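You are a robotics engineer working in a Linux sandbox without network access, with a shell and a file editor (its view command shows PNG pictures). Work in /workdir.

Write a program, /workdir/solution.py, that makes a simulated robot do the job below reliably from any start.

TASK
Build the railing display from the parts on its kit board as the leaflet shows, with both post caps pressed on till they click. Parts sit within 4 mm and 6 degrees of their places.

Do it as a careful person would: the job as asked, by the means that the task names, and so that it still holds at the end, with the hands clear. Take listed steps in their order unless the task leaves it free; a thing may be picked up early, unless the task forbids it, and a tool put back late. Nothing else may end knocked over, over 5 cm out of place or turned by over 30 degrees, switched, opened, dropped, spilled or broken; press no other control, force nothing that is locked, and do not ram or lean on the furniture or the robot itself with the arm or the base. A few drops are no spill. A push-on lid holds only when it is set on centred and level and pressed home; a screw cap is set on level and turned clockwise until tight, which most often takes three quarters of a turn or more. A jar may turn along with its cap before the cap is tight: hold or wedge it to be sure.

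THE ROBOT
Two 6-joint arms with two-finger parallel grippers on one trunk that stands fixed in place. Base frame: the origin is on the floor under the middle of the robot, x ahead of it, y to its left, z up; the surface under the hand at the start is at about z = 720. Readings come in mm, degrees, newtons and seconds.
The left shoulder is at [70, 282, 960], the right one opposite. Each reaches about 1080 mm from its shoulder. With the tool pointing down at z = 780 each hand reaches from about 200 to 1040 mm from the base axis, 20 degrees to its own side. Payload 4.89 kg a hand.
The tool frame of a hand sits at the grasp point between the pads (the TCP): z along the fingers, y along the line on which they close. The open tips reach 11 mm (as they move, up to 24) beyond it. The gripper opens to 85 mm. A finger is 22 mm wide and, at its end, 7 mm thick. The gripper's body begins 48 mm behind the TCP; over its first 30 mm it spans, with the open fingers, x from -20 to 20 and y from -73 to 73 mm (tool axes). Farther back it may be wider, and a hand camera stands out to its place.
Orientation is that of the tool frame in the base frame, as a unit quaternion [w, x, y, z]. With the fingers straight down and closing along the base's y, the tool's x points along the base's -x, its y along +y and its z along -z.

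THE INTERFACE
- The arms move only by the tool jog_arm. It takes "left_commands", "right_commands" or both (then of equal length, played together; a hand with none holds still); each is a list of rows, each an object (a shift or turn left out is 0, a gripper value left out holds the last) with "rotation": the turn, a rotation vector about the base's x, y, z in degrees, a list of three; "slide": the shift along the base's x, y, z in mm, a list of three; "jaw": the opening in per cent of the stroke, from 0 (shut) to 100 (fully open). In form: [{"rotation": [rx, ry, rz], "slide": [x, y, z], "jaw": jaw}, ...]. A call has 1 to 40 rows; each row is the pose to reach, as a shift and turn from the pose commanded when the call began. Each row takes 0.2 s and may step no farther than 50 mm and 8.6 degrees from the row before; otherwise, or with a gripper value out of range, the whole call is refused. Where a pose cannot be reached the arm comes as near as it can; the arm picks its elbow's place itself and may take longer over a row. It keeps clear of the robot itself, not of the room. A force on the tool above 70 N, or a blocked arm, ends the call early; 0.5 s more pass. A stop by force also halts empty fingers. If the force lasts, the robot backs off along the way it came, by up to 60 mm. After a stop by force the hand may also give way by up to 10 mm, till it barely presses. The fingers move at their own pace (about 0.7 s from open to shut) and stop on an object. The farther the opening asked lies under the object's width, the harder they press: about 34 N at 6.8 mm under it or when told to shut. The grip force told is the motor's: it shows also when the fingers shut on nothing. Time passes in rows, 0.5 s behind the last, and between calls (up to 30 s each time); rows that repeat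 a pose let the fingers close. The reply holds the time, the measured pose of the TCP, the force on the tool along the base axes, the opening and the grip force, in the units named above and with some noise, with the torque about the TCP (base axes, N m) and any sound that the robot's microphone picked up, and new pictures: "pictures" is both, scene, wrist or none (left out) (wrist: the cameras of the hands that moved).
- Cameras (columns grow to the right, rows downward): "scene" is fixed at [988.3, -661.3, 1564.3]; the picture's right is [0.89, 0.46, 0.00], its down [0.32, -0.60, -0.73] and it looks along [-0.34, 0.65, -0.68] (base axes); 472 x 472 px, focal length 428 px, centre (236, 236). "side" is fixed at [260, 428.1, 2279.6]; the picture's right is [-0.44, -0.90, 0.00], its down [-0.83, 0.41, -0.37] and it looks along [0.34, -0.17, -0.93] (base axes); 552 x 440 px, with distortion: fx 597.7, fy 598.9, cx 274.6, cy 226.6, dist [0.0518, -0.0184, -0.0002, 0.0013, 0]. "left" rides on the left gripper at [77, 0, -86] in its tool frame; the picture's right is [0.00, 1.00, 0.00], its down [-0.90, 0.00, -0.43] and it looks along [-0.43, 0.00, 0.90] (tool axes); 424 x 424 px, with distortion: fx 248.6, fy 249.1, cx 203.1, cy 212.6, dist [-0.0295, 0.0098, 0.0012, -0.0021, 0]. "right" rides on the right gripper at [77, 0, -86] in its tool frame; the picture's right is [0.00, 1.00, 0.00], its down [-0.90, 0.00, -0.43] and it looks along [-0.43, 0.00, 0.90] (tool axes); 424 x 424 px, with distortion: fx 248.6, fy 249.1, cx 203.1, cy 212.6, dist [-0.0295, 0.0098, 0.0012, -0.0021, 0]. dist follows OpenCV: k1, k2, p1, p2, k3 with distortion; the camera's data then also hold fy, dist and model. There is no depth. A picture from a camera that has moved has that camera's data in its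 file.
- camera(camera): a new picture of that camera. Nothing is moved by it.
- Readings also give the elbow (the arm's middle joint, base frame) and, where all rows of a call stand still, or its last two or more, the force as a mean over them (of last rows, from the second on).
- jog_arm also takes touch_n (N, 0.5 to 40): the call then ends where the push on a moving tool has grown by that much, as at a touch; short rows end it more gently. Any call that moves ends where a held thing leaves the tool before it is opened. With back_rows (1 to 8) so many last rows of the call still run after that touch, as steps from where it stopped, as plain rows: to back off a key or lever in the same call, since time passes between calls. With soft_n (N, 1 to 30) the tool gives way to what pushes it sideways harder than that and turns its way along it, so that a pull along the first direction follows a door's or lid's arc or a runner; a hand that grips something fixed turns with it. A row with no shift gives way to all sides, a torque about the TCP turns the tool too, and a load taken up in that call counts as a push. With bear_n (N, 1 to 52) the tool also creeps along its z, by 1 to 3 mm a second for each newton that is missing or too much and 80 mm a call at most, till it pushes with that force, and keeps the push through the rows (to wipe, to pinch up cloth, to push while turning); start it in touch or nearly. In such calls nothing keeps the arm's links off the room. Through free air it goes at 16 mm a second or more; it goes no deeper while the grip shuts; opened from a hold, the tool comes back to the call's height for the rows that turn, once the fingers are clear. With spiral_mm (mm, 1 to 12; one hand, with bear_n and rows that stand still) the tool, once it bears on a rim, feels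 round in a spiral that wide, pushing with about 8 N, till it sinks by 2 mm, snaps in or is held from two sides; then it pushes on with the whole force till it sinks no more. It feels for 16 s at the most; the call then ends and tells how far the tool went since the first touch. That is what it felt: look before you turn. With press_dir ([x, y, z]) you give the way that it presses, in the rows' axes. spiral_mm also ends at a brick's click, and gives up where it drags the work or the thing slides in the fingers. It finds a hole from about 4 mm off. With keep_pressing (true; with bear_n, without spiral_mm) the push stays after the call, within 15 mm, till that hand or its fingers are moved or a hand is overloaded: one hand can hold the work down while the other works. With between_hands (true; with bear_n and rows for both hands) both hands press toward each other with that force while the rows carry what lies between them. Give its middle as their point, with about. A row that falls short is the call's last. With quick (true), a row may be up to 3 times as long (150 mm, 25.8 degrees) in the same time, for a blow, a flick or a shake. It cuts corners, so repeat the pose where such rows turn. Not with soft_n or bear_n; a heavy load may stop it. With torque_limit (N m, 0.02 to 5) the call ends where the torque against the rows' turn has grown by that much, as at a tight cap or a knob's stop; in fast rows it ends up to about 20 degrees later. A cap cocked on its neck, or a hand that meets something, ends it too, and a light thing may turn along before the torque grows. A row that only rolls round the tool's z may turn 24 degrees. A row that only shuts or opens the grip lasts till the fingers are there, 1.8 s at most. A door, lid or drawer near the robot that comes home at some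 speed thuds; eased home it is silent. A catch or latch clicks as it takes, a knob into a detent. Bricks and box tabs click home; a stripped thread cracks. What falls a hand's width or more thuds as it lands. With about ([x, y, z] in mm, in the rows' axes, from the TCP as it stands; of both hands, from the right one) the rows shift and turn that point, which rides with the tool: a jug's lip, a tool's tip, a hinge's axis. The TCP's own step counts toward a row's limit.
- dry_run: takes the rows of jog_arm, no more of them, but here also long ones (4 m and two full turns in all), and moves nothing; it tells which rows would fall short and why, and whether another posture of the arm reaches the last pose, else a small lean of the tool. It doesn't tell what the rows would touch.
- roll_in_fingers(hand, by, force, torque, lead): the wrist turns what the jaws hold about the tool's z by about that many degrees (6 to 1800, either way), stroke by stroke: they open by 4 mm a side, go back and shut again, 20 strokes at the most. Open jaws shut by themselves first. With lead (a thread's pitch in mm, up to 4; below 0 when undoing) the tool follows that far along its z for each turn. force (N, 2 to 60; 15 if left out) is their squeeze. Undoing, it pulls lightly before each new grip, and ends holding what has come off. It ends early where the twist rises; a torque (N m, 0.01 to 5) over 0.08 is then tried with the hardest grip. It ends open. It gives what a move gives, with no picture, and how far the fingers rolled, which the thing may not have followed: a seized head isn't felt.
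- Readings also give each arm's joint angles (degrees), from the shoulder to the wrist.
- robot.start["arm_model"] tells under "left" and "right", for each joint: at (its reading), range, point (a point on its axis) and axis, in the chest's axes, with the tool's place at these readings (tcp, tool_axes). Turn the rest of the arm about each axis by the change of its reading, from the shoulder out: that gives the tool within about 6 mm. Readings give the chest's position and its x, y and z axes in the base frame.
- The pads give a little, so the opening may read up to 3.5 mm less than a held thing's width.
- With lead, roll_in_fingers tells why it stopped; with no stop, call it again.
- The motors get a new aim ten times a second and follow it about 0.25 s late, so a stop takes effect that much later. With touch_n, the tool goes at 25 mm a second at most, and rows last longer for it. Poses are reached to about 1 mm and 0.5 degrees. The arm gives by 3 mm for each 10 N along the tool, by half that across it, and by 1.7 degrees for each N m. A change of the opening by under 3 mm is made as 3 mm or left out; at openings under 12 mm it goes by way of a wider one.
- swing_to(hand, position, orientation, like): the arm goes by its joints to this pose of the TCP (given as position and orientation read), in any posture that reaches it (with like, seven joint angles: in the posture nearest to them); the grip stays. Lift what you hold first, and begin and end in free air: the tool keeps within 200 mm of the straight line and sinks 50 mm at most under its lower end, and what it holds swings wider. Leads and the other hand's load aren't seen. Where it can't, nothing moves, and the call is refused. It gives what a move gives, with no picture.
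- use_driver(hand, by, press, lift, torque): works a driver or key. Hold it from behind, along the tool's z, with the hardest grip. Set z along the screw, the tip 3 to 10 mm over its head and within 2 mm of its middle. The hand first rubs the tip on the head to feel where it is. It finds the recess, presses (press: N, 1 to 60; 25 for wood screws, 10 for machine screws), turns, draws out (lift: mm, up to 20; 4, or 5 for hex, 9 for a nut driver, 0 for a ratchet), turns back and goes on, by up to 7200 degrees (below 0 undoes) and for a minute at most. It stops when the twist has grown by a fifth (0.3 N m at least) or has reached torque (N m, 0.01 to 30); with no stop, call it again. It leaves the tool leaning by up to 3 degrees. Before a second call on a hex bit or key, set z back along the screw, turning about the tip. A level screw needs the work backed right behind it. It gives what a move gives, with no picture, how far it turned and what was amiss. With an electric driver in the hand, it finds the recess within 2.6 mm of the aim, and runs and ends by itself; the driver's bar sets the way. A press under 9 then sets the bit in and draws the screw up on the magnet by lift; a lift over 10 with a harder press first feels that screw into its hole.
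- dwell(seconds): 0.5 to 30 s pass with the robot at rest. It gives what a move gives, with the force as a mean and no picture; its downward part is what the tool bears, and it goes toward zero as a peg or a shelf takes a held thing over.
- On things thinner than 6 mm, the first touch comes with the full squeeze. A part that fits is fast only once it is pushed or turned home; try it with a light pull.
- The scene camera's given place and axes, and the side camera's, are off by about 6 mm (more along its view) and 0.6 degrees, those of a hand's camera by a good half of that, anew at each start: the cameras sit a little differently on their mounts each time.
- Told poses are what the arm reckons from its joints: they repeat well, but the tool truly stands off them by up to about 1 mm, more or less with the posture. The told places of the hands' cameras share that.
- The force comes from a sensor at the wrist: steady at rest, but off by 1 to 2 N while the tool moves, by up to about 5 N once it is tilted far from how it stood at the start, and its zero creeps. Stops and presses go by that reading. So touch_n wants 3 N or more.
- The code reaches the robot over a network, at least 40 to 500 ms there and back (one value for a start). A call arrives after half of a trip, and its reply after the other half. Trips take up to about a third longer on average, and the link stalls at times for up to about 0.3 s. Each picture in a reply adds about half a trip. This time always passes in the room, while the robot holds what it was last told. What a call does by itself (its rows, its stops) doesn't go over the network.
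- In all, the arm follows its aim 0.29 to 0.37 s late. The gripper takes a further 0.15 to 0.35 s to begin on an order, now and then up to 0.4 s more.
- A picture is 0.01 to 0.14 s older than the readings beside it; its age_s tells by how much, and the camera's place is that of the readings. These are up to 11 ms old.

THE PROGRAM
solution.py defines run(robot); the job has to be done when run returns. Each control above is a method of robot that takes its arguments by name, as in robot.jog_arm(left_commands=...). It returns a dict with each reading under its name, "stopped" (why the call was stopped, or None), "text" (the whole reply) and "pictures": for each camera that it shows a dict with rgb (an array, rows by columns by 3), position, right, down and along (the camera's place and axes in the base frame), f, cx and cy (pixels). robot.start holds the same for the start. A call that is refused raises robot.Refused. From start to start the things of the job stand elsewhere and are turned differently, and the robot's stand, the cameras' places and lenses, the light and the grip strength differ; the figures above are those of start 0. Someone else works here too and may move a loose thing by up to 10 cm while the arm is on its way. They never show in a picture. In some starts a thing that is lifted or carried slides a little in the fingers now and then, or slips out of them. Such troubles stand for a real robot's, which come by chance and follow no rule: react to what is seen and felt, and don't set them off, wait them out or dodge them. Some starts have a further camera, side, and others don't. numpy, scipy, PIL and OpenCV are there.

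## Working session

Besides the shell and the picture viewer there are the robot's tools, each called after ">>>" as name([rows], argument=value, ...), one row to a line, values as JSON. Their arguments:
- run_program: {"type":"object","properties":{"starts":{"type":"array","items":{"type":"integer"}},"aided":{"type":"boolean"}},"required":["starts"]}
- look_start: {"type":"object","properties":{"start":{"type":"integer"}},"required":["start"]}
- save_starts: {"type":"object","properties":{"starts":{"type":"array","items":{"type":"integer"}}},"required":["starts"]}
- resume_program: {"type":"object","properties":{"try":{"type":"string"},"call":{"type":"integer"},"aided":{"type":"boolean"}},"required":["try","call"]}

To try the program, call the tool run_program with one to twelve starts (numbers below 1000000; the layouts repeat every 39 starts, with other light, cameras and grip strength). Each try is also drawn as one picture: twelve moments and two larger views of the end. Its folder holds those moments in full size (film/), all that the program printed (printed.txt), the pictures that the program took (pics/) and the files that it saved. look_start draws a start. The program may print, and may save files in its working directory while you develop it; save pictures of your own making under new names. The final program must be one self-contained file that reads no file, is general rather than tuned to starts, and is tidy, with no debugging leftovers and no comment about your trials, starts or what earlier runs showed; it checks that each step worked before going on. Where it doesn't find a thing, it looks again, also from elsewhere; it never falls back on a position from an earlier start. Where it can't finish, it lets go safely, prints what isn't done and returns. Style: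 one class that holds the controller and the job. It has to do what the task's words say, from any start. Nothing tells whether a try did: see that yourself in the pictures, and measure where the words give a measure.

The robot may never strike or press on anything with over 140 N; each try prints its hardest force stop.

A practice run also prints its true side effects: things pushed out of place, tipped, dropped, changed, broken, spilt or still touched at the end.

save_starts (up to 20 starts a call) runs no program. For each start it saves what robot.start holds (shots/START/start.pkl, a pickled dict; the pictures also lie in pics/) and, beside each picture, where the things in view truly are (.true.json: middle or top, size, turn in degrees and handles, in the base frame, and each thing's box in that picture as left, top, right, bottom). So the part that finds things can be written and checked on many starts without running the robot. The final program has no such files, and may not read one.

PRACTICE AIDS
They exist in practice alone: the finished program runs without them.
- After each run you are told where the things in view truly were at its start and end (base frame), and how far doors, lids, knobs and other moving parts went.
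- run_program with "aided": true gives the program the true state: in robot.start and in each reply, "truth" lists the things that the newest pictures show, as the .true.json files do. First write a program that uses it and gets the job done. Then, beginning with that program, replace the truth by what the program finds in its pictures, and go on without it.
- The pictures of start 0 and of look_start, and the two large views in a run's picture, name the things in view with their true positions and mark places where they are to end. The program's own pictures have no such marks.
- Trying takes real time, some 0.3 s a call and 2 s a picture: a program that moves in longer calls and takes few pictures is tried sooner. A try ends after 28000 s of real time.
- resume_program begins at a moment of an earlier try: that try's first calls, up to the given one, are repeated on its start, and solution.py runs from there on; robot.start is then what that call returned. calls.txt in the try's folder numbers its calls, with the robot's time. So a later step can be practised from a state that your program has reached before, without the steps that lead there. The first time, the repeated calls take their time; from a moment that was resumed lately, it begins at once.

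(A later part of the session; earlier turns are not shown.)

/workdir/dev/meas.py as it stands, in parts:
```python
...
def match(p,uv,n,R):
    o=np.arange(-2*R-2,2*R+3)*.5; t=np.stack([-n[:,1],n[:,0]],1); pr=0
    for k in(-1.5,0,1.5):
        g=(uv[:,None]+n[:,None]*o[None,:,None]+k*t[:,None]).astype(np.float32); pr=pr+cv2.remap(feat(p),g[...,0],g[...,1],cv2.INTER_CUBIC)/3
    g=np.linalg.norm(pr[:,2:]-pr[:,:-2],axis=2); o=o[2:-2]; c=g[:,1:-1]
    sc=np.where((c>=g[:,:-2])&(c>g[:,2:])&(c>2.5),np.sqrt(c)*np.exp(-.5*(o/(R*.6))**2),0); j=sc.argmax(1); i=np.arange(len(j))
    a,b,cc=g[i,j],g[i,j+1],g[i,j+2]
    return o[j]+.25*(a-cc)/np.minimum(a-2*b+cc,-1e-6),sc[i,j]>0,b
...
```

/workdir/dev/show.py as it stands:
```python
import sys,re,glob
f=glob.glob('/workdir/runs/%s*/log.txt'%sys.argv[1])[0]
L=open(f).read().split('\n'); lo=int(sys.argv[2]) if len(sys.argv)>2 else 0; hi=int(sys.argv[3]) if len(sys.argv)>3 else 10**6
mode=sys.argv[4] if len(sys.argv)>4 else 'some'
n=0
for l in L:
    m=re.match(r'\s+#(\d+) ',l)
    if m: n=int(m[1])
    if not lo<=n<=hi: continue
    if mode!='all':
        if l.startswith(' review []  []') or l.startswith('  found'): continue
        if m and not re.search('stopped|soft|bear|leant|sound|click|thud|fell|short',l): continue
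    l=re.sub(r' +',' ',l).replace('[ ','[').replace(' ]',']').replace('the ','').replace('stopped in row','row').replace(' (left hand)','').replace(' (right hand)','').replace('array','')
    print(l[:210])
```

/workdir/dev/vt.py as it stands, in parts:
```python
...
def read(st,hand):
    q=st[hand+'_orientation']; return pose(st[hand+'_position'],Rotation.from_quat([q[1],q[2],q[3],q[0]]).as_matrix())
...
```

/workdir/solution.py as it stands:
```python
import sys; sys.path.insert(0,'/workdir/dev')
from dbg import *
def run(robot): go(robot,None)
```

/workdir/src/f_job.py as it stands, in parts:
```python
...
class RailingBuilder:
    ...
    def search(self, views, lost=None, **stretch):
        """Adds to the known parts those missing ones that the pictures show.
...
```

>>> run_program(starts=[25,31,38,10,2,4,6,9,11,12], aided=true)

```text
start 25: the program ran to its end; ended at 954 s after 416 calls; force stops 0; side effects: none; picture: runs/020_start25/film.png
truly, at the start (base frame, mm): white trim collar middle [758.0, 533.0, 740.0], turned -94.0 degrees; bracketed post sleeve middle [903.0, -178.0, 841.0], turned -169.0 degrees; white trim collar middle [811.0, 729.0, 740.0], turned -34.0 degrees; bracketed post sleeve middle [878.0, -336.0, 829.0], turned -83.0 degrees; white rail support middle [912.0, 686.0, 753.0], turned 53.0 degrees; white bottom rail middle [663.0, 553.0, 746.0], turned -90.0 degrees; silver guide rail middle [663.0, 233.0, 742.0], turned -90.0 degrees; black baluster middle [758.0, -43.0, 804.0], turned -90.0 degrees; black baluster middle [758.0, -90.0, 804.0], turned -90.0 degrees; black baluster middle [758.0, -137.0, 804.0], turned -90.0 degrees; black baluster middle [758.0, -184.0, 804.0], turned -90.0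 degrees; black baluster middle [758.0, -231.0, 804.0], turned -90.0 degrees; cedar hand rail middle [639.0, -118.0, 744.0], turned -98.0 degrees; black post cap middle [861.0, 516.0, 748.0], turned -72.0 degrees; black post cap middle [868.0, 618.0, 748.0], turned -85.0 degrees; vice jaw middle [532.0, -530.0, 950.0], slid to -0.0 (shut 0.0, open 80.0)
truly, at the end (base frame, mm): white trim collar middle [813.0, 404.0, 768.0], turned -90.0 degrees; bracketed post sleeve middle [813.0, 394.0, 869.0], turned -90.0 degrees; white trim collar middle [813.0, 63.0, 768.0], turned -90.0 degrees; bracketed post sleeve middle [813.0, 72.0, 869.0], turned 90.0 degrees; white rail support middle [814.0, 233.0, 781.0], turned 38.0 degrees; white bottom rail middle [814.0, 233.0, 819.0], turned 90.0 degrees; silver guide rail middle [814.0, 232.0, 945.0], turned -90.0 degrees; black baluster middle [815.0, 327.0, 882.0], turned -60.0 degrees; black baluster middle [814.0, 280.0, 882.0], turned -15.0 degrees; black baluster middle [814.0, 233.0, 882.0], turned -90.0 degrees; black baluster middle [814.0, 185.0, 882.0], turned -60.0 degrees; black baluster middle [813.0, 138.0, 882.0], turned -75.0 degrees; cedar hand rail middle [814.0, 233.0, 957.0], turned -90.0 degrees; black post cap middle [813.0, 63.0, 986.0], turned 0.0 degrees; black post cap middle [813.0, 403.0, 986.0], turned 91.0 degrees; vice jaw middle [532.0, -530.0, 950.0], slid to -0.0 (shut 0.0, open 80.0)
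truly, parts that move: vice jaw slides from 0 (shut) to 80 (open) mm: -0 at the start, -0 to -0 on the way, -0 at the end
The railing display is built and both caps have clicked.

start 31: the program ran to its end; ended at 1085 s after 424 calls; force stops 0; side effects: none; picture: runs/020_start31/film.png
truly, at the start (base frame, mm): white trim collar middle [739.0, 460.0, 740.0], turned 81.0 degrees; bracketed post sleeve middle [888.0, -385.0, 828.0], turned -90.0 degrees; white trim collar middle [806.0, 582.0, 740.0], turned 179.0 degrees; bracketed post sleeve middle [821.0, -120.0, 841.0], turned -65.0 degrees; white rail support middle [719.0, 707.0, 732.0], turned 176.0 degrees; white bottom rail middle [663.0, 503.0, 746.0], turned -90.0 degrees; silver guide rail middle [663.0, 183.0, 742.0], turned -90.0 degrees; black baluster middle [758.0, -93.0, 804.0], turned -90.0 degrees; black baluster middle [758.0, -140.0, 804.0], turned -90.0 degrees; black baluster middle [758.0, -187.0, 804.0], turned -90.0 degrees; black baluster middle [758.0, -234.0, 804.0], turned -90.0 degrees; black baluster middle [758.0, -281.0, 804.0], turned -90.0 degrees; cedar hand rail middle [633.0, -246.0, 744.0], turned 85.0 degrees; black post cap middle [868.0, 473.0, 748.0], turned -95.0 degrees; black post cap middle [881.0, 715.0, 738.0], turned -13.0 degrees; vice jaw middle [532.0, -580.0, 950.0], slid to -0.0 (shut 0.0, open 80.0)
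truly, at the end (base frame, mm): white trim collar middle [812.0, 355.0, 768.0], turned 90.0 degrees; bracketed post sleeve middle [812.0, 22.0, 869.0], turned 90.0 degrees; white trim collar middle [812.0, 13.0, 768.0], turned -180.0 degrees; bracketed post sleeve middle [812.0, 345.0, 869.0], turned -90.0 degrees; white rail support middle [812.0, 184.0, 781.0], turned -15.0 degrees; white bottom rail middle [813.0, 183.0, 819.0], turned -90.0 degrees; silver guide rail middle [813.0, 184.0, 945.0], turned 90.0 degrees; black baluster middle [813.0, 277.0, 882.0], turned -105.0 degrees; black baluster middle [813.0, 230.0, 882.0], turned -90.0 degrees; black baluster middle [813.0, 183.0, 882.0], turned -46.0 degrees; black baluster middle [813.0, 136.0, 882.0], turned -75.0 degrees; black baluster middle [813.0, 89.0, 882.0], turned -75.0 degrees; cedar hand rail middle [813.0, 185.0, 957.0], turned 90.0 degrees; black post cap middle [812.0, 354.0, 986.0], turned 1.0 degrees; black post cap middle [812.0, 13.0, 986.0], turned -90.0 degrees; vice jaw middle [532.0, -580.0, 950.0], slid to -0.0 (shut 0.0, open 80.0)
truly, parts that move: vice jaw slides from 0 (shut) to 80 (open) mm: -0 at the start, -0 to -0 on the way, -0 at the end
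support: it stuck 3.1 mm above its place; trying again
The railing display is built and both caps have clicked.

start 38: the program ran to its end; ended at 1339 s after 558 calls; force stops 0; side effects: none; picture: runs/020_start38/film.png
truly, at the start (base frame, mm): white trim collar middle [850.0, 455.0, 740.0], turned 92.0 degrees; bracketed post sleeve middle [865.0, -162.0, 841.0], turned -66.0 degrees; white trim collar middle [872.0, 742.0, 729.0], turned -100.0 degrees; bracketed post sleeve middle [1035.0, -239.0, 748.0], turned 92.0 degrees; white rail support middle [764.0, 457.0, 753.0], turned 95.0 degrees; white bottom rail middle [663.0, 503.0, 746.0], turned -90.0 degrees; silver guide rail middle [663.0, 183.0, 742.0], turned -90.0 degrees; black baluster middle [758.0, -93.0, 804.0], turned -90.0 degrees; black baluster middle [758.0, -140.0, 804.0], turned -90.0 degrees; black baluster middle [758.0, -187.0, 804.0], turned -90.0 degrees; black baluster middle [758.0, -234.0, 804.0], turned -90.0 degrees; black baluster middle [758.0, -281.0, 804.0], turned -90.0 degrees; cedar hand rail middle [643.0, -180.0, 744.0], turned 101.0 degrees; black post cap middle [767.0, 694.0, 745.0], turned 4.0 degrees; black post cap middle [866.0, 583.0, 748.0], turned -93.0 degrees; railing kit board middle [768.0, 183.0, 740.0], turned -90.0 degrees
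truly, at the end (base frame, mm): white trim collar middle [813.0, 352.0, 768.0], turned -180.0 degrees; bracketed post sleeve middle [813.0, 343.0, 869.0], turned -90.0 degrees; white trim collar middle [813.0, 13.0, 768.0], turned -90.0 degrees; bracketed post sleeve middle [813.0, 22.0, 869.0], turned 90.0 degrees; white rail support middle [814.0, 183.0, 781.0], turned 139.0 degrees; white bottom rail middle [813.0, 182.0, 819.0], turned -90.0 degrees; silver guide rail middle [813.0, 182.0, 945.0], turned -90.0 degrees; black baluster middle [813.0, 276.0, 882.0], turned -105.0 degrees; black baluster middle [814.0, 228.0, 882.0], turned -75.0 degrees; black baluster middle [813.0, 182.0, 882.0], turned -75.0 degrees; black baluster middle [814.0, 135.0, 882.0], turned -76.0 degrees; black baluster middle [814.0, 88.0, 882.0], turned -49.0 degrees; cedar hand rail middle [813.0, 182.0, 957.0], turned 90.0 degrees; black post cap middle [813.0, 13.0, 986.0], turned -90.0 degrees; black post cap middle [813.0, 352.0, 986.0], turned -90.0 degrees; vice jaw middle [532.0, -580.0, 950.0], slid to -0.0 (shut 0.0, open 80.0)
truly, parts that move: vice jaw slides from 0 (shut) to 80 (open) mm: -0 at the start, -0 to -0 on the way, -0 at the end
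collar: the collar slipped out of the fingers; trying again
collar: the collar slipped out of the fingers; trying again
collar: the collar slipped out of the fingers; trying again
sleeve: the sleeve slipped out of the fingers; trying again
sleeve: the sleeve slipped out of the fingers; trying again
baluster: the baluster slipped out of the fingers; trying again
The railing display is built and both caps have clicked.

start 10: the program ran to its end; ended at 1286 s after 513 calls; force stops 0; side effects: none; picture: runs/020_start10/film.png
truly, at the start (base frame, mm): white trim collar middle [799.0, 492.0, 740.0], turned -45.0 degrees; bracketed post sleeve middle [919.0, -139.0, 841.0], turned -14.0 degrees; white trim collar middle [787.0, 628.0, 740.0], turned -51.0 degrees; bracketed post sleeve middle [1083.0, -266.0, 757.0], turned 16.0 degrees; white rail support middle [948.0, 637.0, 753.0], turned 151.0 degrees; white bottom rail middle [693.0, 481.0, 746.0], turned -95.0 degrees; silver guide rail middle [713.0, 183.0, 742.0], turned -90.0 degrees; black baluster middle [808.0, -93.0, 804.0], turned -90.0 degrees; black baluster middle [808.0, -140.0, 804.0], turned -90.0 degrees; black baluster middle [808.0, -187.0, 804.0], turned -90.0 degrees; black baluster middle [808.0, -234.0, 804.0], turned -90.0 degrees; black baluster middle [808.0, -281.0, 804.0], turned -90.0 degrees; cedar hand rail middle [722.0, -166.0, 744.0], turned -92.0 degrees; black post cap middle [873.0, 736.0, 737.0], turned 17.0 degrees; black post cap middle [925.0, 529.0, 748.0], turned -10.0 degrees; vice jaw middle [583.0, -580.0, 950.0], slid to -0.0 (shut 0.0, open 80.0)
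truly, at the end (base frame, mm): white trim collar middle [863.0, 353.0, 768.0], turned -90.0 degrees; bracketed post sleeve middle [863.0, 344.0, 869.0], turned -91.0 degrees; white trim collar middle [863.0, 13.0, 768.0], turned -90.0 degrees; bracketed post sleeve middle [863.0, 22.0, 869.0], turned 90.0 degrees; white rail support middle [864.0, 183.0, 781.0], turned 135.0 degrees; white bottom rail middle [863.0, 182.0, 819.0], turned 90.0 degrees; silver guide rail middle [863.0, 181.0, 945.0], turned 90.0 degrees; black baluster middle [863.0, 275.0, 882.0], turned -94.0 degrees; black baluster middle [863.0, 229.0, 882.0], turned -75.0 degrees; black baluster middle [863.0, 182.0, 882.0], turned -45.0 degrees; black baluster middle [864.0, 134.0, 882.0], turned -64.0 degrees; black baluster middle [863.0, 88.0, 882.0], turned -60.0 degrees; cedar hand rail middle [863.0, 183.0, 957.0], turned -89.0 degrees; black post cap middle [863.0, 13.0, 986.0], turned -91.0 degrees; black post cap middle [863.0, 353.0, 986.0], turned 180.0 degrees; vice jaw middle [583.0, -580.0, 950.0], slid to -0.0 (shut 0.0, open 80.0)
truly, parts that move: vice jaw slides from 0 (shut) to 80 (open) mm: -0 at the start, -0 to -0 on the way, -0 at the end
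sleeve: it has shifted in the fingers; trying again
sleeve: the sleeve slipped out of the fingers; trying again
bottom rail: it stuck 3.3 mm above its place; trying again
The railing display is built and both caps have clicked.

start 2: the program ran to its end; ended at 961 s after 445 calls; force stops 0; side effects: none; picture: runs/020_start2/film.png
truly, at the start (base frame, mm): white trim collar middle [758.0, 483.0, 740.0], turned -94.0 degrees; bracketed post sleeve middle [842.0, -160.0, 841.0], turned 98.0 degrees; white trim collar middle [744.0, 691.0, 738.0], turned 89.0 degrees; bracketed post sleeve middle [1036.0, -44.0, 748.0], turned -90.0 degrees; white rail support middle [912.0, 632.0, 753.0], turned -112.0 degrees; white bottom rail middle [624.0, 566.0, 746.0], turned -93.0 degrees; silver guide rail middle [663.0, 183.0, 742.0], turned -90.0 degrees; black baluster middle [758.0, -93.0, 804.0], turned -90.0 degrees; black baluster middle [758.0, -140.0, 804.0], turned -90.0 degrees; black baluster middle [758.0, -187.0, 804.0], turned -90.0 degrees; black baluster middle [758.0, -234.0, 804.0], turned -90.0 degrees; black baluster middle [758.0, -281.0, 804.0], turned -90.0 degrees; cedar hand rail middle [668.0, -137.0, 744.0], turned -90.0 degrees; black post cap middle [857.0, 725.0, 737.0], turned 7.0 degrees; black post cap middle [846.0, 582.0, 748.0], turned -72.0 degrees; railing display base middle [813.0, 183.0, 800.0], turned -90.0 degrees
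truly, at the end (base frame, mm): white trim collar middle [813.0, 12.0, 768.0], turned 0.0 degrees; bracketed post sleeve middle [813.0, 344.0, 869.0], turned -90.0 degrees; white trim collar middle [813.0, 353.0, 768.0], turned 0.0 degrees; bracketed post sleeve middle [813.0, 22.0, 869.0], turned 90.0 degrees; white rail support middle [813.0, 183.0, 781.0], turned -112.0 degrees; white bottom rail middle [814.0, 183.0, 819.0], turned -90.0 degrees; silver guide rail middle [814.0, 182.0, 945.0], turned -90.0 degrees; black baluster middle [814.0, 277.0, 882.0], turned -120.0 degrees; black baluster middle [814.0, 230.0, 882.0], turned -90.0 degrees; black baluster middle [815.0, 183.0, 882.0], turned -60.0 degrees; black baluster middle [814.0, 136.0, 882.0], turned -79.0 degrees; black baluster middle [814.0, 89.0, 882.0], turned -75.0 degrees; cedar hand rail middle [814.0, 183.0, 957.0], turned -90.0 degrees; black post cap middle [813.0, 13.0, 986.0], turned -90.0 degrees; black post cap middle [813.0, 353.0, 986.0], turned 90.0 degrees; vice jaw middle [532.0, -580.0, 950.0], slid to -0.0 (shut 0.0, open 80.0)
truly, parts that move: vice jaw slides from 0 (shut) to 80 (open) mm: -0 at the start, -0 to -0 on the way, -0 at the end
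The railing display is built and both caps have clicked.

start 4: the program ran to its end; ended at 355 s after 130 calls; force stops 0; side effects: none; picture: runs/020_start4/film.png
truly, at the start (base frame, mm): white trim collar middle [808.0, 583.0, 740.0], turned -94.0 degrees; bracketed post sleeve middle [926.0, 1.0, 841.0], turned -153.0 degrees; white trim collar middle [919.0, 807.0, 736.0], turned 177.0 degrees; bracketed post sleeve middle [787.0, -283.0, 830.0], turned -116.0 degrees; white rail support middle [883.0, 680.0, 753.0], turned 174.0 degrees; white bottom rail middle [713.0, 603.0, 746.0], turned -90.0 degrees; silver guide rail middle [713.0, 283.0, 742.0], turned -90.0 degrees; black baluster middle [808.0, 7.0, 804.0], turned -90.0 degrees; black baluster middle [808.0, -40.0, 804.0], turned -90.0 degrees; black baluster middle [808.0, -87.0, 804.0], turned -90.0 degrees; black baluster middle [808.0, -134.0, 804.0], turned -90.0 degrees; black baluster middle [808.0, -181.0, 804.0], turned -90.0 degrees; cedar hand rail middle [718.0, -37.0, 744.0], turned -90.0 degrees; black post cap middle [931.0, 604.0, 748.0], turned -174.0 degrees; black post cap middle [949.0, 680.0, 748.0], turned 179.0 degrees; vice jaw middle [582.0, -480.0, 950.0], slid to -0.0 (shut 0.0, open 80.0)
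truly, at the end (base frame, mm): white trim collar middle [863.0, 453.0, 768.0], turned 0.0 degrees; bracketed post sleeve middle [926.0, 1.0, 841.0], turned -153.0 degrees; white trim collar middle [937.0, 863.0, 729.0], turned -174.0 degrees; bracketed post sleeve middle [787.0, -283.0, 830.0], turned -116.0 degrees; white rail support middle [883.0, 680.0, 753.0], turned 174.0 degrees; white bottom rail middle [713.0, 603.0, 746.0], turned -90.0 degrees; silver guide rail middle [713.0, 283.0, 742.0], turned -90.0 degrees; black baluster middle [808.0, 7.0, 804.0], turned -90.0 degrees; black baluster middle [808.0, -40.0, 804.0], turned -90.0 degrees; black baluster middle [808.0, -87.0, 804.0], turned -90.0 degrees; black baluster middle [808.0, -134.0, 804.0], turned -90.0 degrees; black baluster middle [808.0, -181.0, 804.0], turned -90.0 degrees; cedar hand rail middle [718.0, -37.0, 744.0], turned -90.0 degrees; black post cap middle [931.0, 604.0, 748.0], turned -174.0 degrees; black post cap middle [949.0, 680.0, 748.0], turned 179.0 degrees; vice jaw middle [582.0, -480.0, 950.0], slid to -0.0 (shut 0.0, open 80.0)
truly, parts that move: vice jaw slides from 0 (shut) to 80 (open) mm: -0 at the start, -0 to -0 on the way, -0 at the end
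collar: the collar is no longer where it was; trying again
collar: no hand can take it where it lies; trying again
collar: no hand can take it where it lies; trying again
collar: no hand can take it where it lies; trying again
collar: no hand can take it where it lies; trying again
collar: no hand can take it where it lies; trying again
collar: no hand can take it where it lies; trying again
collar: no hand can take it where it lies; trying again
collar: no hand can take it where it lies; trying again
Not done: 1 x collar not put in; 2 x sleeve not put in; 1 x support not put in; 1 x bottom rail not put in; 1 x guide rail not put in; 5 x baluster not put in; 1 x hand rail not put in; 2 x cap not put in

start 6: the program ran to its end; ended at 919 s after 404 calls; force stops 0; side effects: none; picture: runs/020_start6/film.png
truly, at the start (base frame, mm): white trim collar middle [758.0, 483.0, 740.0], turned -94.0 degrees; bracketed post sleeve middle [824.0, -102.0, 841.0], turned -54.0 degrees; white trim collar middle [849.0, 719.0, 735.0], turned -81.0 degrees; bracketed post sleeve middle [867.0, -351.0, 830.0], turned 175.0 degrees; white rail support middle [770.0, 711.0, 742.0], turned -39.0 degrees; white bottom rail middle [684.0, 505.0, 746.0], turned -90.0 degrees; silver guide rail middle [663.0, 183.0, 742.0], turned -90.0 degrees; black baluster middle [758.0, -93.0, 804.0], turned -90.0 degrees; black baluster middle [758.0, -140.0, 804.0], turned -90.0 degrees; black baluster middle [758.0, -187.0, 804.0], turned -90.0 degrees; black baluster middle [758.0, -234.0, 804.0], turned -90.0 degrees; black baluster middle [758.0, -281.0, 804.0], turned -90.0 degrees; cedar hand rail middle [620.0, -121.0, 739.0], turned -90.0 degrees; black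 post cap middle [868.0, 473.0, 748.0], turned -95.0 degrees; black post cap middle [834.0, 568.0, 748.0], turned 175.0 degrees; vice jaw middle [532.0, -580.0, 950.0], slid to -0.0 (shut 0.0, open 80.0)
truly, at the end (base frame, mm): white trim collar middle [813.0, 13.0, 768.0], turned 0.0 degrees; bracketed post sleeve middle [813.0, 343.0, 869.0], turned -90.0 degrees; white trim collar middle [813.0, 352.0, 768.0], turned 90.0 degrees; bracketed post sleeve middle [813.0, 22.0, 869.0], turned 91.0 degrees; white rail support middle [814.0, 183.0, 781.0], turned -114.0 degrees; white bottom rail middle [813.0, 183.0, 819.0], turned -90.0 degrees; silver guide rail middle [813.0, 184.0, 945.0], turned 90.0 degrees; black baluster middle [814.0, 278.0, 882.0], turned -105.0 degrees; black baluster middle [814.0, 231.0, 882.0], turned -60.0 degrees; black baluster middle [814.0, 184.0, 882.0], turned -45.0 degrees; black baluster middle [814.0, 136.0, 882.0], turned -76.0 degrees; black baluster middle [813.0, 90.0, 882.0], turned -45.0 degrees; cedar hand rail middle [813.0, 183.0, 957.0], turned -90.0 degrees; black post cap middle [813.0, 13.0, 986.0], turned -90.0 degrees; black post cap middle [813.0, 352.0, 986.0], turned 90.0 degrees; vice jaw middle [532.0, -580.0, 950.0], slid to -0.0 (shut 0.0, open 80.0)
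truly, parts that move: vice jaw slides from 0 (shut) to 80 (open) mm: -0 at the start, -0 to -0 on the way, -0 at the end
The railing display is built and both caps have clicked.

start 9: the program ran to its end; ended at 725 s after 288 calls; force stops 0; side effects: railing foot on the floor; picture: runs/020_start9/film.png
truly, at the start (base frame, mm): white trim collar middle [738.0, 460.0, 740.0], turned -180.0 degrees; bracketed post sleeve middle [897.0, -356.0, 830.0], turned 103.0 degrees; white trim collar middle [758.0, 598.0, 740.0], turned -86.0 degrees; bracketed post sleeve middle [893.0, -156.0, 841.0], turned 146.0 degrees; white rail support middle [787.0, 713.0, 742.0], turned -116.0 degrees; white bottom rail middle [635.0, 498.0, 746.0], turned 81.0 degrees; silver guide rail middle [660.0, 165.0, 742.0], turned 110.0 degrees; black baluster middle [758.0, -93.0, 804.0], turned -90.0 degrees; black baluster middle [758.0, -140.0, 804.0], turned -90.0 degrees; black baluster middle [758.0, -187.0, 804.0], turned -90.0 degrees; black baluster middle [758.0, -234.0, 804.0], turned -90.0 degrees; black baluster middle [758.0, -281.0, 804.0], turned -90.0 degrees; cedar hand rail middle [637.0, -169.0, 744.0], turned 94.0 degrees; black post cap middle [896.0, 465.0, 748.0], turned 91.0 degrees; black post cap middle [868.0, 677.0, 748.0], turned -148.0 degrees; vice jaw middle [532.0, -580.0, 950.0], slid to -0.0 (shut 0.0, open 80.0)
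truly, at the end (base frame, mm): white trim collar middle [813.0, 12.0, 768.0], turned -90.0 degrees; bracketed post sleeve middle [813.0, 21.0, 869.0], turned 90.0 degrees; white trim collar middle [813.0, 353.0, 768.0], turned -90.0 degrees; bracketed post sleeve middle [813.0, 344.0, 869.0], turned -90.0 degrees; white rail support middle [943.0, 837.0, 12.0], turned -90.0 degrees; white bottom rail middle [635.0, 498.0, 746.0], turned 81.0 degrees; silver guide rail middle [660.0, 165.0, 742.0], turned 110.0 degrees; black baluster middle [758.0, -93.0, 804.0], turned -90.0 degrees; black baluster middle [758.0, -140.0, 804.0], turned -90.0 degrees; black baluster middle [758.0, -187.0, 804.0], turned -90.0 degrees; black baluster middle [758.0, -234.0, 804.0], turned -90.0 degrees; black baluster middle [758.0, -281.0, 804.0], turned -90.0 degrees; cedar hand rail middle [637.0, -169.0, 744.0], turned 94.0 degrees; black post cap middle [896.0, 465.0, 748.0], turned 91.0 degrees; black post cap middle [868.0, 677.0, 748.0], turned -148.0 degrees; vice jaw middle [532.0, -580.0, 950.0], slid to -0.0 (shut 0.0, open 80.0)
truly, parts that move: vice jaw slides from 0 (shut) to 80 (open) mm: -0 at the start, -0 to -0 on the way, -0 at the end
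sleeve: it has shifted in the fingers; trying again
sleeve: the sleeve slipped out of the fingers; trying again
support: the support slipped out of the fingers; trying again
support: no hand can take it where it lies; trying again
support: no hand can take it where it lies; trying again
support: no hand can take it where it lies; trying again
support: no hand can take it where it lies; trying again
support: no hand can take it where it lies; trying again
support: no hand can take it where it lies; trying again
support: no hand can take it where it lies; trying again
Not done: 1 x support not put in; 1 x bottom rail not put in; 1 x guide rail not put in; 5 x baluster not put in; 1 x hand rail not put in; 2 x cap not put in

start 11: the program ran to its end; ended at 954 s after 457 calls; force stops 0; side effects: none; picture: runs/020_start11/film.png
truly, at the start (base frame, mm): white trim collar middle [758.0, 483.0, 740.0], turned -94.0 degrees; bracketed post sleeve middle [897.0, -107.0, 841.0], turned -76.0 degrees; white trim collar middle [741.0, 622.0, 740.0], turned 60.0 degrees; bracketed post sleeve middle [840.0, -295.0, 841.0], turned 69.0 degrees; white rail support middle [832.0, 713.0, 732.0], turned 174.0 degrees; white bottom rail middle [663.0, 503.0, 746.0], turned -90.0 degrees; silver guide rail middle [646.0, 200.0, 742.0], turned 92.0 degrees; black baluster middle [758.0, -93.0, 804.0], turned -90.0 degrees; black baluster middle [758.0, -140.0, 804.0], turned -90.0 degrees; black baluster middle [758.0, -187.0, 804.0], turned -90.0 degrees; black baluster middle [758.0, -234.0, 804.0], turned -90.0 degrees; black baluster middle [758.0, -281.0, 804.0], turned -90.0 degrees; cedar hand rail middle [668.0, -137.0, 744.0], turned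 -90.0 degrees; black post cap middle [868.0, 473.0, 748.0], turned -95.0 degrees; black post cap middle [850.0, 562.0, 748.0], turned 17.0 degrees; railing display base middle [813.0, 183.0, 800.0], turned -90.0 degrees
truly, at the end (base frame, mm): white trim collar middle [813.0, 353.0, 768.0], turned 0.0 degrees; bracketed post sleeve middle [814.0, 344.0, 869.0], turned -90.0 degrees; white trim collar middle [813.0, 13.0, 768.0], turned -90.0 degrees; bracketed post sleeve middle [813.0, 21.0, 869.0], turned 90.0 degrees; white rail support middle [813.0, 183.0, 781.0], turned -180.0 degrees; white bottom rail middle [813.0, 182.0, 819.0], turned -90.0 degrees; silver guide rail middle [814.0, 181.0, 945.0], turned -90.0 degrees; black baluster middle [814.0, 275.0, 882.0], turned -60.0 degrees; black baluster middle [813.0, 228.0, 882.0], turned -76.0 degrees; black baluster middle [814.0, 181.0, 882.0], turned -60.0 degrees; black baluster middle [813.0, 134.0, 882.0], turned -75.0 degrees; black baluster middle [812.0, 88.0, 882.0], turned -75.0 degrees; cedar hand rail middle [813.0, 182.0, 957.0], turned 90.0 degrees; black post cap middle [814.0, 353.0, 986.0], turned 1.0 degrees; black post cap middle [813.0, 12.0, 986.0], turned 0.0 degrees; vice jaw middle [532.0, -580.0, 950.0], slid to -0.0 (shut 0.0, open 80.0)
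truly, parts that move: vice screw bar turns from 0 (shut) to 200 (open) degrees: -0 at the start, -0 to -0 on the way, -0 at the end; vice jaw slides from 0 (shut) to 80 (open) mm: -0 at the start, -0 to -0 on the way, -0 at the end
hand rail: the hand rail slipped out of the fingers; trying again
hand rail: it sits askew; trying again
The railing display is built and both caps have clicked.

start 12: the program ran to its end; ended at 946 s after 405 calls; force stops 0; side effects: none; picture: runs/020_start12/film.png
truly, at the start (base frame, mm): white trim collar middle [808.0, 583.0, 740.0], turned -94.0 degrees; bracketed post sleeve middle [765.0, -256.0, 830.0], turned -92.0 degrees; white trim collar middle [808.0, 698.0, 740.0], turned -86.0 degrees; bracketed post sleeve middle [885.0, -135.0, 841.0], turned 77.0 degrees; white rail support middle [920.0, 779.0, 753.0], turned 78.0 degrees; white bottom rail middle [706.0, 625.0, 746.0], turned -94.0 degrees; silver guide rail middle [696.0, 310.0, 742.0], turned 97.0 degrees; black baluster middle [808.0, 7.0, 804.0], turned -90.0 degrees; black baluster middle [808.0, -40.0, 804.0], turned -90.0 degrees; black baluster middle [808.0, -87.0, 804.0], turned -90.0 degrees; black baluster middle [808.0, -134.0, 804.0], turned -90.0 degrees; black baluster middle [808.0, -181.0, 804.0], turned -90.0 degrees; cedar hand rail middle [718.0, -37.0, 744.0], turned -90.0 degrees; black post cap middle [907.0, 653.0, 748.0], turned 40.0 degrees; black post cap middle [793.0, 800.0, 744.0], turned 89.0 degrees; vice screw bar middle [508.0, -480.0, 926.0], turned to -0.0 degrees (shut 0.0, open 200.0)
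truly, at the end (base frame, mm): white trim collar middle [863.0, 452.0, 768.0], turned -1.0 degrees; bracketed post sleeve middle [863.0, 443.0, 869.0], turned -91.0 degrees; white trim collar middle [862.0, 113.0, 768.0], turned -90.0 degrees; bracketed post sleeve middle [863.0, 122.0, 869.0], turned 90.0 degrees; white rail support middle [864.0, 282.0, 781.0], turned 63.0 degrees; white bottom rail middle [863.0, 282.0, 819.0], turned -90.0 degrees; silver guide rail middle [862.0, 282.0, 945.0], turned 90.0 degrees; black baluster middle [863.0, 377.0, 882.0], turned -75.0 degrees; black baluster middle [862.0, 328.0, 882.0], turned -60.0 degrees; black baluster middle [863.0, 283.0, 882.0], turned -74.0 degrees; black baluster middle [863.0, 235.0, 882.0], turned -59.0 degrees; black baluster middle [862.0, 188.0, 882.0], turned -45.0 degrees; cedar hand rail middle [862.0, 283.0, 957.0], turned -90.0 degrees; black post cap middle [863.0, 452.0, 986.0], turned 90.0 degrees; black post cap middle [863.0, 113.0, 986.0], turned 0.0 degrees; vice jaw middle [582.0, -480.0, 950.0], slid to -0.0 (shut 0.0, open 80.0)
truly, parts that move: vice screw bar turns from 0 (shut) to 200 (open) degrees: -0 at the start, -0 to -0 on the way, -0 at the end; vice jaw slides from 0 (shut) to 80 (open) mm: -0 at the start, -0 to -0 on the way, -0 at the end
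The railing display is built and both caps have clicked.
```

```bash
cd /workdir && cat > dev/slips.py <<'EOF'
import sys,glob,re
for f in sorted(sum((glob.glob('/workdir/runs/%s*/log.txt'%a) for a in sys.argv[1:]),[])):
    L=open(f).read().split('\n'); pick=None
    for i,l in enumerate(L):
        if l.startswith('PICK'): pick=i
        if 'slipped out' in l and l.startswith('PRINT'):
            J=[x for x in L[pick:i] if re.match(r'\s+#',x)]; k=[n for n,x in enumerate(J) if 'jaw0' in x][0]
            P=lambda x:re.sub(r' +',' ',re.search(r'p\[(.*?)\]',x)[1])
            print(f.split('/')[3],L[pick].split()[1][0],L[pick].split()[2],re.sub(r' +',' ',L[pick][L[pick].index('grasp'):L[pick].index(' x [')]),'| at',P(J[k]),'| call +%d'%(len(J)-1-k),J[-1].split()[0],J[-1].split()[3],re.search(r'row \d+|$',J[-1])[0],P(J[-1]),'thud' if 'thud' in J[-1] else '','dt',int(J[-1].split()[1][1:])-int(J[k].split()[1][1:]))
EOF
python dev/slips.py 013 017 020; python dev/show.py 020_start4 55 100 | cut -c1-190 | head -24
```

```text
013_start10 l collar grasp [-30.1 0. 22.4] z [ 0.4 0.3 -0.9] | at 763.3 610.1 752.8 | call +2 #66 n31 row 8 767.3 602.5 947.7 thud dt 5
013_start31 l collar grasp [ -0. -30.1 22.4] z [ 0. 0.5 -0.9] | at 805.8 551.4 752.4 | call +2 #94 n40 row 8 802.9 541.9 810.   dt 6
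013_start31 l collar grasp [30.1 -0. 22.4] z [-0.1 -0.5 -0.9] | at 743.1 488.9 752.7 | call +2 #227 n33 row 6 743.8 488.6 945.4  dt 6
013_start33 l hand grasp [-96.7 0. 25.4] z [ 0. -0.3 -1. ] | at  711.1 -242.3 754.5 | call +2 #348 n40 row 10  656. -186.2 1037.5 thud dt 7
013_start38 l collar grasp [ 0. 30.1 22.4] z [ 0. -0.5 -0.9] | at 850.1 485. 753.4 | call +1 #36 n5 row 5 850.3 485. 797.7  dt 2
017_start1 l cap grasp [ 0. 2.7 27.9] z [ 0.3 -0.1 -1. ] | at 925.9 558.1 758.1 | call +1 #390 n5 row 5 927.2 557.2 804.1  dt 2
020_start10 l sleeve grasp [0. 0. 2.8] z [-0. 0. -1.] | at 747.6 382.1 948.3 | call +1 #138 n5 row 5 747.9 381.5 992.4  dt 2
020_start11 l hand grasp [ 3.3 0. 35.4] z [-0. -0.3 -1. ] | at  668.1 -134.8 766.  | call +2 #342 n29 row 5  670. -111.9 898.9  dt 3
020_start38 l collar grasp [ -0. -30.1 22.4] z [ 0. 0.5 -0.9] | at 756.8 525. 754.1 | call +1 #82 n5 row 5 756.7 524.8 798.2  dt 2
020_start38 l collar grasp [ -0. -30.1 22.4] z [ 0. 0.5 -0.9] | at 757.7 525.9 752.3 | call +2 #99 n40 row 5 759.7 525. 930.2  dt 5
020_start38 l collar grasp [ -0. -30.1 22.4] z [ 0. 0.5 -0.9] | at 762.5 523.9 753.6 | call +1 #113 n5 row 5 762.6 523.4 797.6  dt 2
020_start38 l sleeve grasp [ -7.9 0. 207.9] z [ 0.3 -0.6 -0.7] | at  857.7 -144.9 938.9 | call +2 #178 n32 row 5  846.2 -131.8 1065.5  dt 4
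020_start38 r sleeve grasp [ 0. 24.8 77.1] z [ 0.3 0. -1. ] | at 1003.7 -249.2 773.5 | call +2 #218 n24 row 11  961.2 -242.6 887.1 thud dt 8
020_start38 l baluster grasp [ -5.7 5.7 157.8] z [ 0.4 -0.4 -0.9] | at  751.7 -180.6 888.8 | call +2 #410 n26 row 11  688.2 -125.3 1183.8 thud dt 5
020_start9 l sleeve grasp [ 7.9 0. 207.9] z [ 0.6 -0.4 -0.7] | at  894.6 -156.8 938.  | call +5 #100 n32 row 27 701.3 440.9 964.6  dt 38
020_start9 l support grasp [ 1. -3.9 37.1] z [-0.1 0.2 -1. ] | at 788.7 708.1 758.6 | call +2 #162 n40 row 7 790.4 702.1 955.6 thud dt 5
 measure #59 collar at [-0.8 170.6 45.] sup 0.75 tint 0.91 seen 110 vs truth [-1. 0.1 0.] yaw 0.4/0 tilt 0.5/0 drift [-0.5 0.2 0.1] [-0. -0.1 -0.]
 grip change [0.9 0.5 0.1 0.2 -0.4 -0.1]
 #63 t182 l n5 touch5.0 soft3 p[834.3 453.2 783.5] f[0.2 1.6 0.7] w74.0 
 measure #67 collar at [-0.2 170.5 37.7] sup 0.80 tint 0.87 seen 147 vs truth [-0.5 -0. 0.8] yaw -0.1/0 tilt 0.8/0 drift [0.3 -0.3 -0.] [0.1 0. -0.]
 inspect collar misfit 1.4 [-0.2 0.5 0.7] views 2
=== STEP collar [0. -170. 28.] call 67 real 234 cpu 40
PRINT collar: no hand can take it where it lies; trying again
=== STEP collar [0. -170. 28.] call 67 real 234 cpu 41
PRINT collar: no hand can take it where it lies; trying again
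=== STEP collar [0. -170. 28.] call 67 real 235 cpu 41
PRINT collar: no hand can take it where it lies; trying again
=== STEP collar [0. -170. 28.] call 67 real 235 cpu 41
 review [('lea', ([-1. , -0.5, 1.8, 0. , -0.3, -0.]))] []
 missing [] cpu 43
PRINT collar: no hand can take it where it lies; trying again
=== STEP collar [0. -170. 28.] call 95 real 269 cpu 44
PRINT collar: no hand can take it where it lies; trying again
=== STEP collar [0. -170. 28.] call 95 real 270 cpu 45
PRINT collar: no hand can take it where it lies; trying again
=== STEP collar [0. -170. 28.] call 95 real 271 cpu 45
```

```bash
cd /workdir && awk '/STEP support/{f=1} f' runs/020_start9/log.txt | head -32 | sed 's/  */ /g' | cut -c1-170
```

```text
=== STEP support [ 0. 0. 28.] call 152 real 362 cpu 52
PICK left support at [-26.4 530.1 11.2] sup 0.88 tint 0.97 seen 273 vs truth [0.9 0. 0.2] yaw -0.1/-116 tilt 0.7/0 grasp [ 1. -3.9 37.1] z [-0.1 0.2 -1. ] x [ 0.2 -0.9 -0
 #153 t380 r n23 p[ 480.2 -399.7 1150.8] f[-0.1 -0.2 0.5] w68.3 
 #154 t382 l n1 jaw36 p[861.4 193.6 982.4] f[ 1.1 -1.4 4.6] w35.6 
 #155 t390 l n35 p[794.1 692.3 824.3] f[-0.5 -0.1 -0.7] w35.6 
 review [('sup', array([ 0.2, -1.1, 1.8, 0.5, -0.1, -0. ]))] []
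 #157 t391 l n1 p[793.7 694.1 812.1] f[-0.9 -0.1 -0.1] w35.6 
 #158 t394 l n12 touch6 p[788.7 708. 758.9] f[-0.7 0.1 -0.8] w35.6 
 #159 t395 l n1 jaw0 p[788.7 708.1 758.6] f[-0.1 0.3 -0.6] w23.5 
 #160 t397 l n5 p[789.1 708. 803.3] f[-0.3 -0.1 -1.6] w23.5 
 measure #161 support at [-25.4 529.1 57.3] sup 0.74 tint 0.42 seen 52 vs truth [ 0.9 -1. 1.3] yaw -0.3/-117 tilt 0.6/1 drift [-0. -0.1 -0. ]
 grip change [ 0.2 -0.9 0.4 -0.4 -0.2 0.1]
 #162 t400 l n40 p[790.4 702.1 955.6] f[-0.7 0.1 -0.9] w0.0 stopped in row 7 (left hand): the held thing left the tool heard: thud
PRINT support: the support slipped out of the fingers; trying again
=== STEP support [ 0. 0. 28.] call 162 real 374 cpu 53
 #163 t401 l n1 jaw85 p[790.6 702.1 955.7] f[-0.7 0.4 -1.1] w85.1 heard: thud
 #164 t403 l n4 p[ 790.2 620.4 1019.7] f[-0.4 -0.1 -0.8] w85.1 
 #166 t410 l n28 p[ 582.5 706.1 1008. ] f[-1. 0.5 1.2] w85.1 
 #168 t411 l n2 p[ 583.5 706.5 1006.9] f[-1.3 0.6 1.4] w85.1 
 review [('lea', array([-0.9, 1.4, 0.1, -0.2, 0.3, -0.4])), ('cap', array([-1.1, 0.8, -0. , -0. , -0. , 0.3]))] []
 missing ['support'] cpu 57
 #170 t416 l n1 jaw85 p[ 583.5 706.4 1006.8] f[-1.5 0.9 1.4] w85.1 
 #171 t425 l n40 p[ 757.1 202.8 1089.5] f[0.4 0.6 1.4] w85.1 
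 #172 t428 l n12 p[ 735.4 109.6 1091.5] f[0.2 0.3 1.3] w85.1 
 #174 t431 l n10 p[ 686. 340.3 1091.6] f[0. 0.3 0.8] w85.1 
 #176 t434 l n11 p[ 756.8 379.2 1080.2] f[-0.5 0.3 0.3] w85.1 
 #178 t437 l n10 p[ 816. 600.5 1081.7] f[-0.1 -0.3 0.5] w85.1 
 #180 t442 l n16 p[ 641.3 665.5 1081. ] f[ 0.1 -0.1 0.9] w85.1 
 #182 t446 l n16 p[ 611. 650.7 1070.7] f[0.3 0.5 0.8] w85.1 
 #184 t450 l n18 p[ 520. 450.4 1099.9] f[0.3 0. 0.6] w85.1 
 #185 t452 r n1 jaw85 p[ 480.3 -399.8 1150.8] f[-0.1 -0.5 -0.3] w85.1 
 #186 t455 r n10 p[ 685. -270. 1130.9] f[-0.3 -0.6 0. ] w85.1 
```

```bash
cd /workdir && ls && wc -l src/*.py && cat build.py res.sh && ls runs
```

```text
build.py
dev
grips
pics
res.sh
runs
shots
solution.py
src
src_013
start0
sub.py
surv
tools.py
v
  271 src/a_geometry.py
  183 src/b_parts.py
  253 src/c_vision.py
  247 src/d_search.py
  297 src/e_plan.py
  703 src/f_job.py
 1954 total
import glob,sys
out=''
for f in sorted(glob.glob('/workdir/src/?_*.py')):
    t=''.join(l for l in open(f) if not l.rstrip().endswith('# BUILD')).strip('\n')
    out+=t+'\n\n\n'
open(sys.argv[1] if len(sys.argv)>1 else '/workdir/solution.py','w').write(out.rstrip('\n')+'\n')
#!/bin/bash
# res.sh [run call]: write the dev stub
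if [ -z "$1" ]; then F="None"; else F="resumed('$1',$2)"; fi
cat > /workdir/solution.py <<EE
import sys; sys.path.insert(0,'/workdir/dev')
from dbg import *
def run(robot): go(robot,$F)
EE
003_start0
004_start0
005_start0
006_start10
006_start2
006_start31
006_start37
007_start0
008_start0
009_start0
010_start0
011_start0
012_start1
012_start2
012_start3
012_start4
012_start5
012_start6
013_start10
013_start19
013_start25
013_start3
013_start31
013_start33
013_start37
013_start38
013_start7
013_start8
014_start7
015_start8
016_start1
016_start10
016_start11
016_start2
016_start25
016_start31
016_start37
016_start38
016_start4
016_start6
016_start8
016_start9
017_start1
017_start37
017_start8
018_start8
019_start8
020_start10
020_start11
020_start12
020_start2
020_start25
020_start31
020_start38
020_start4
020_start6
020_start9
```

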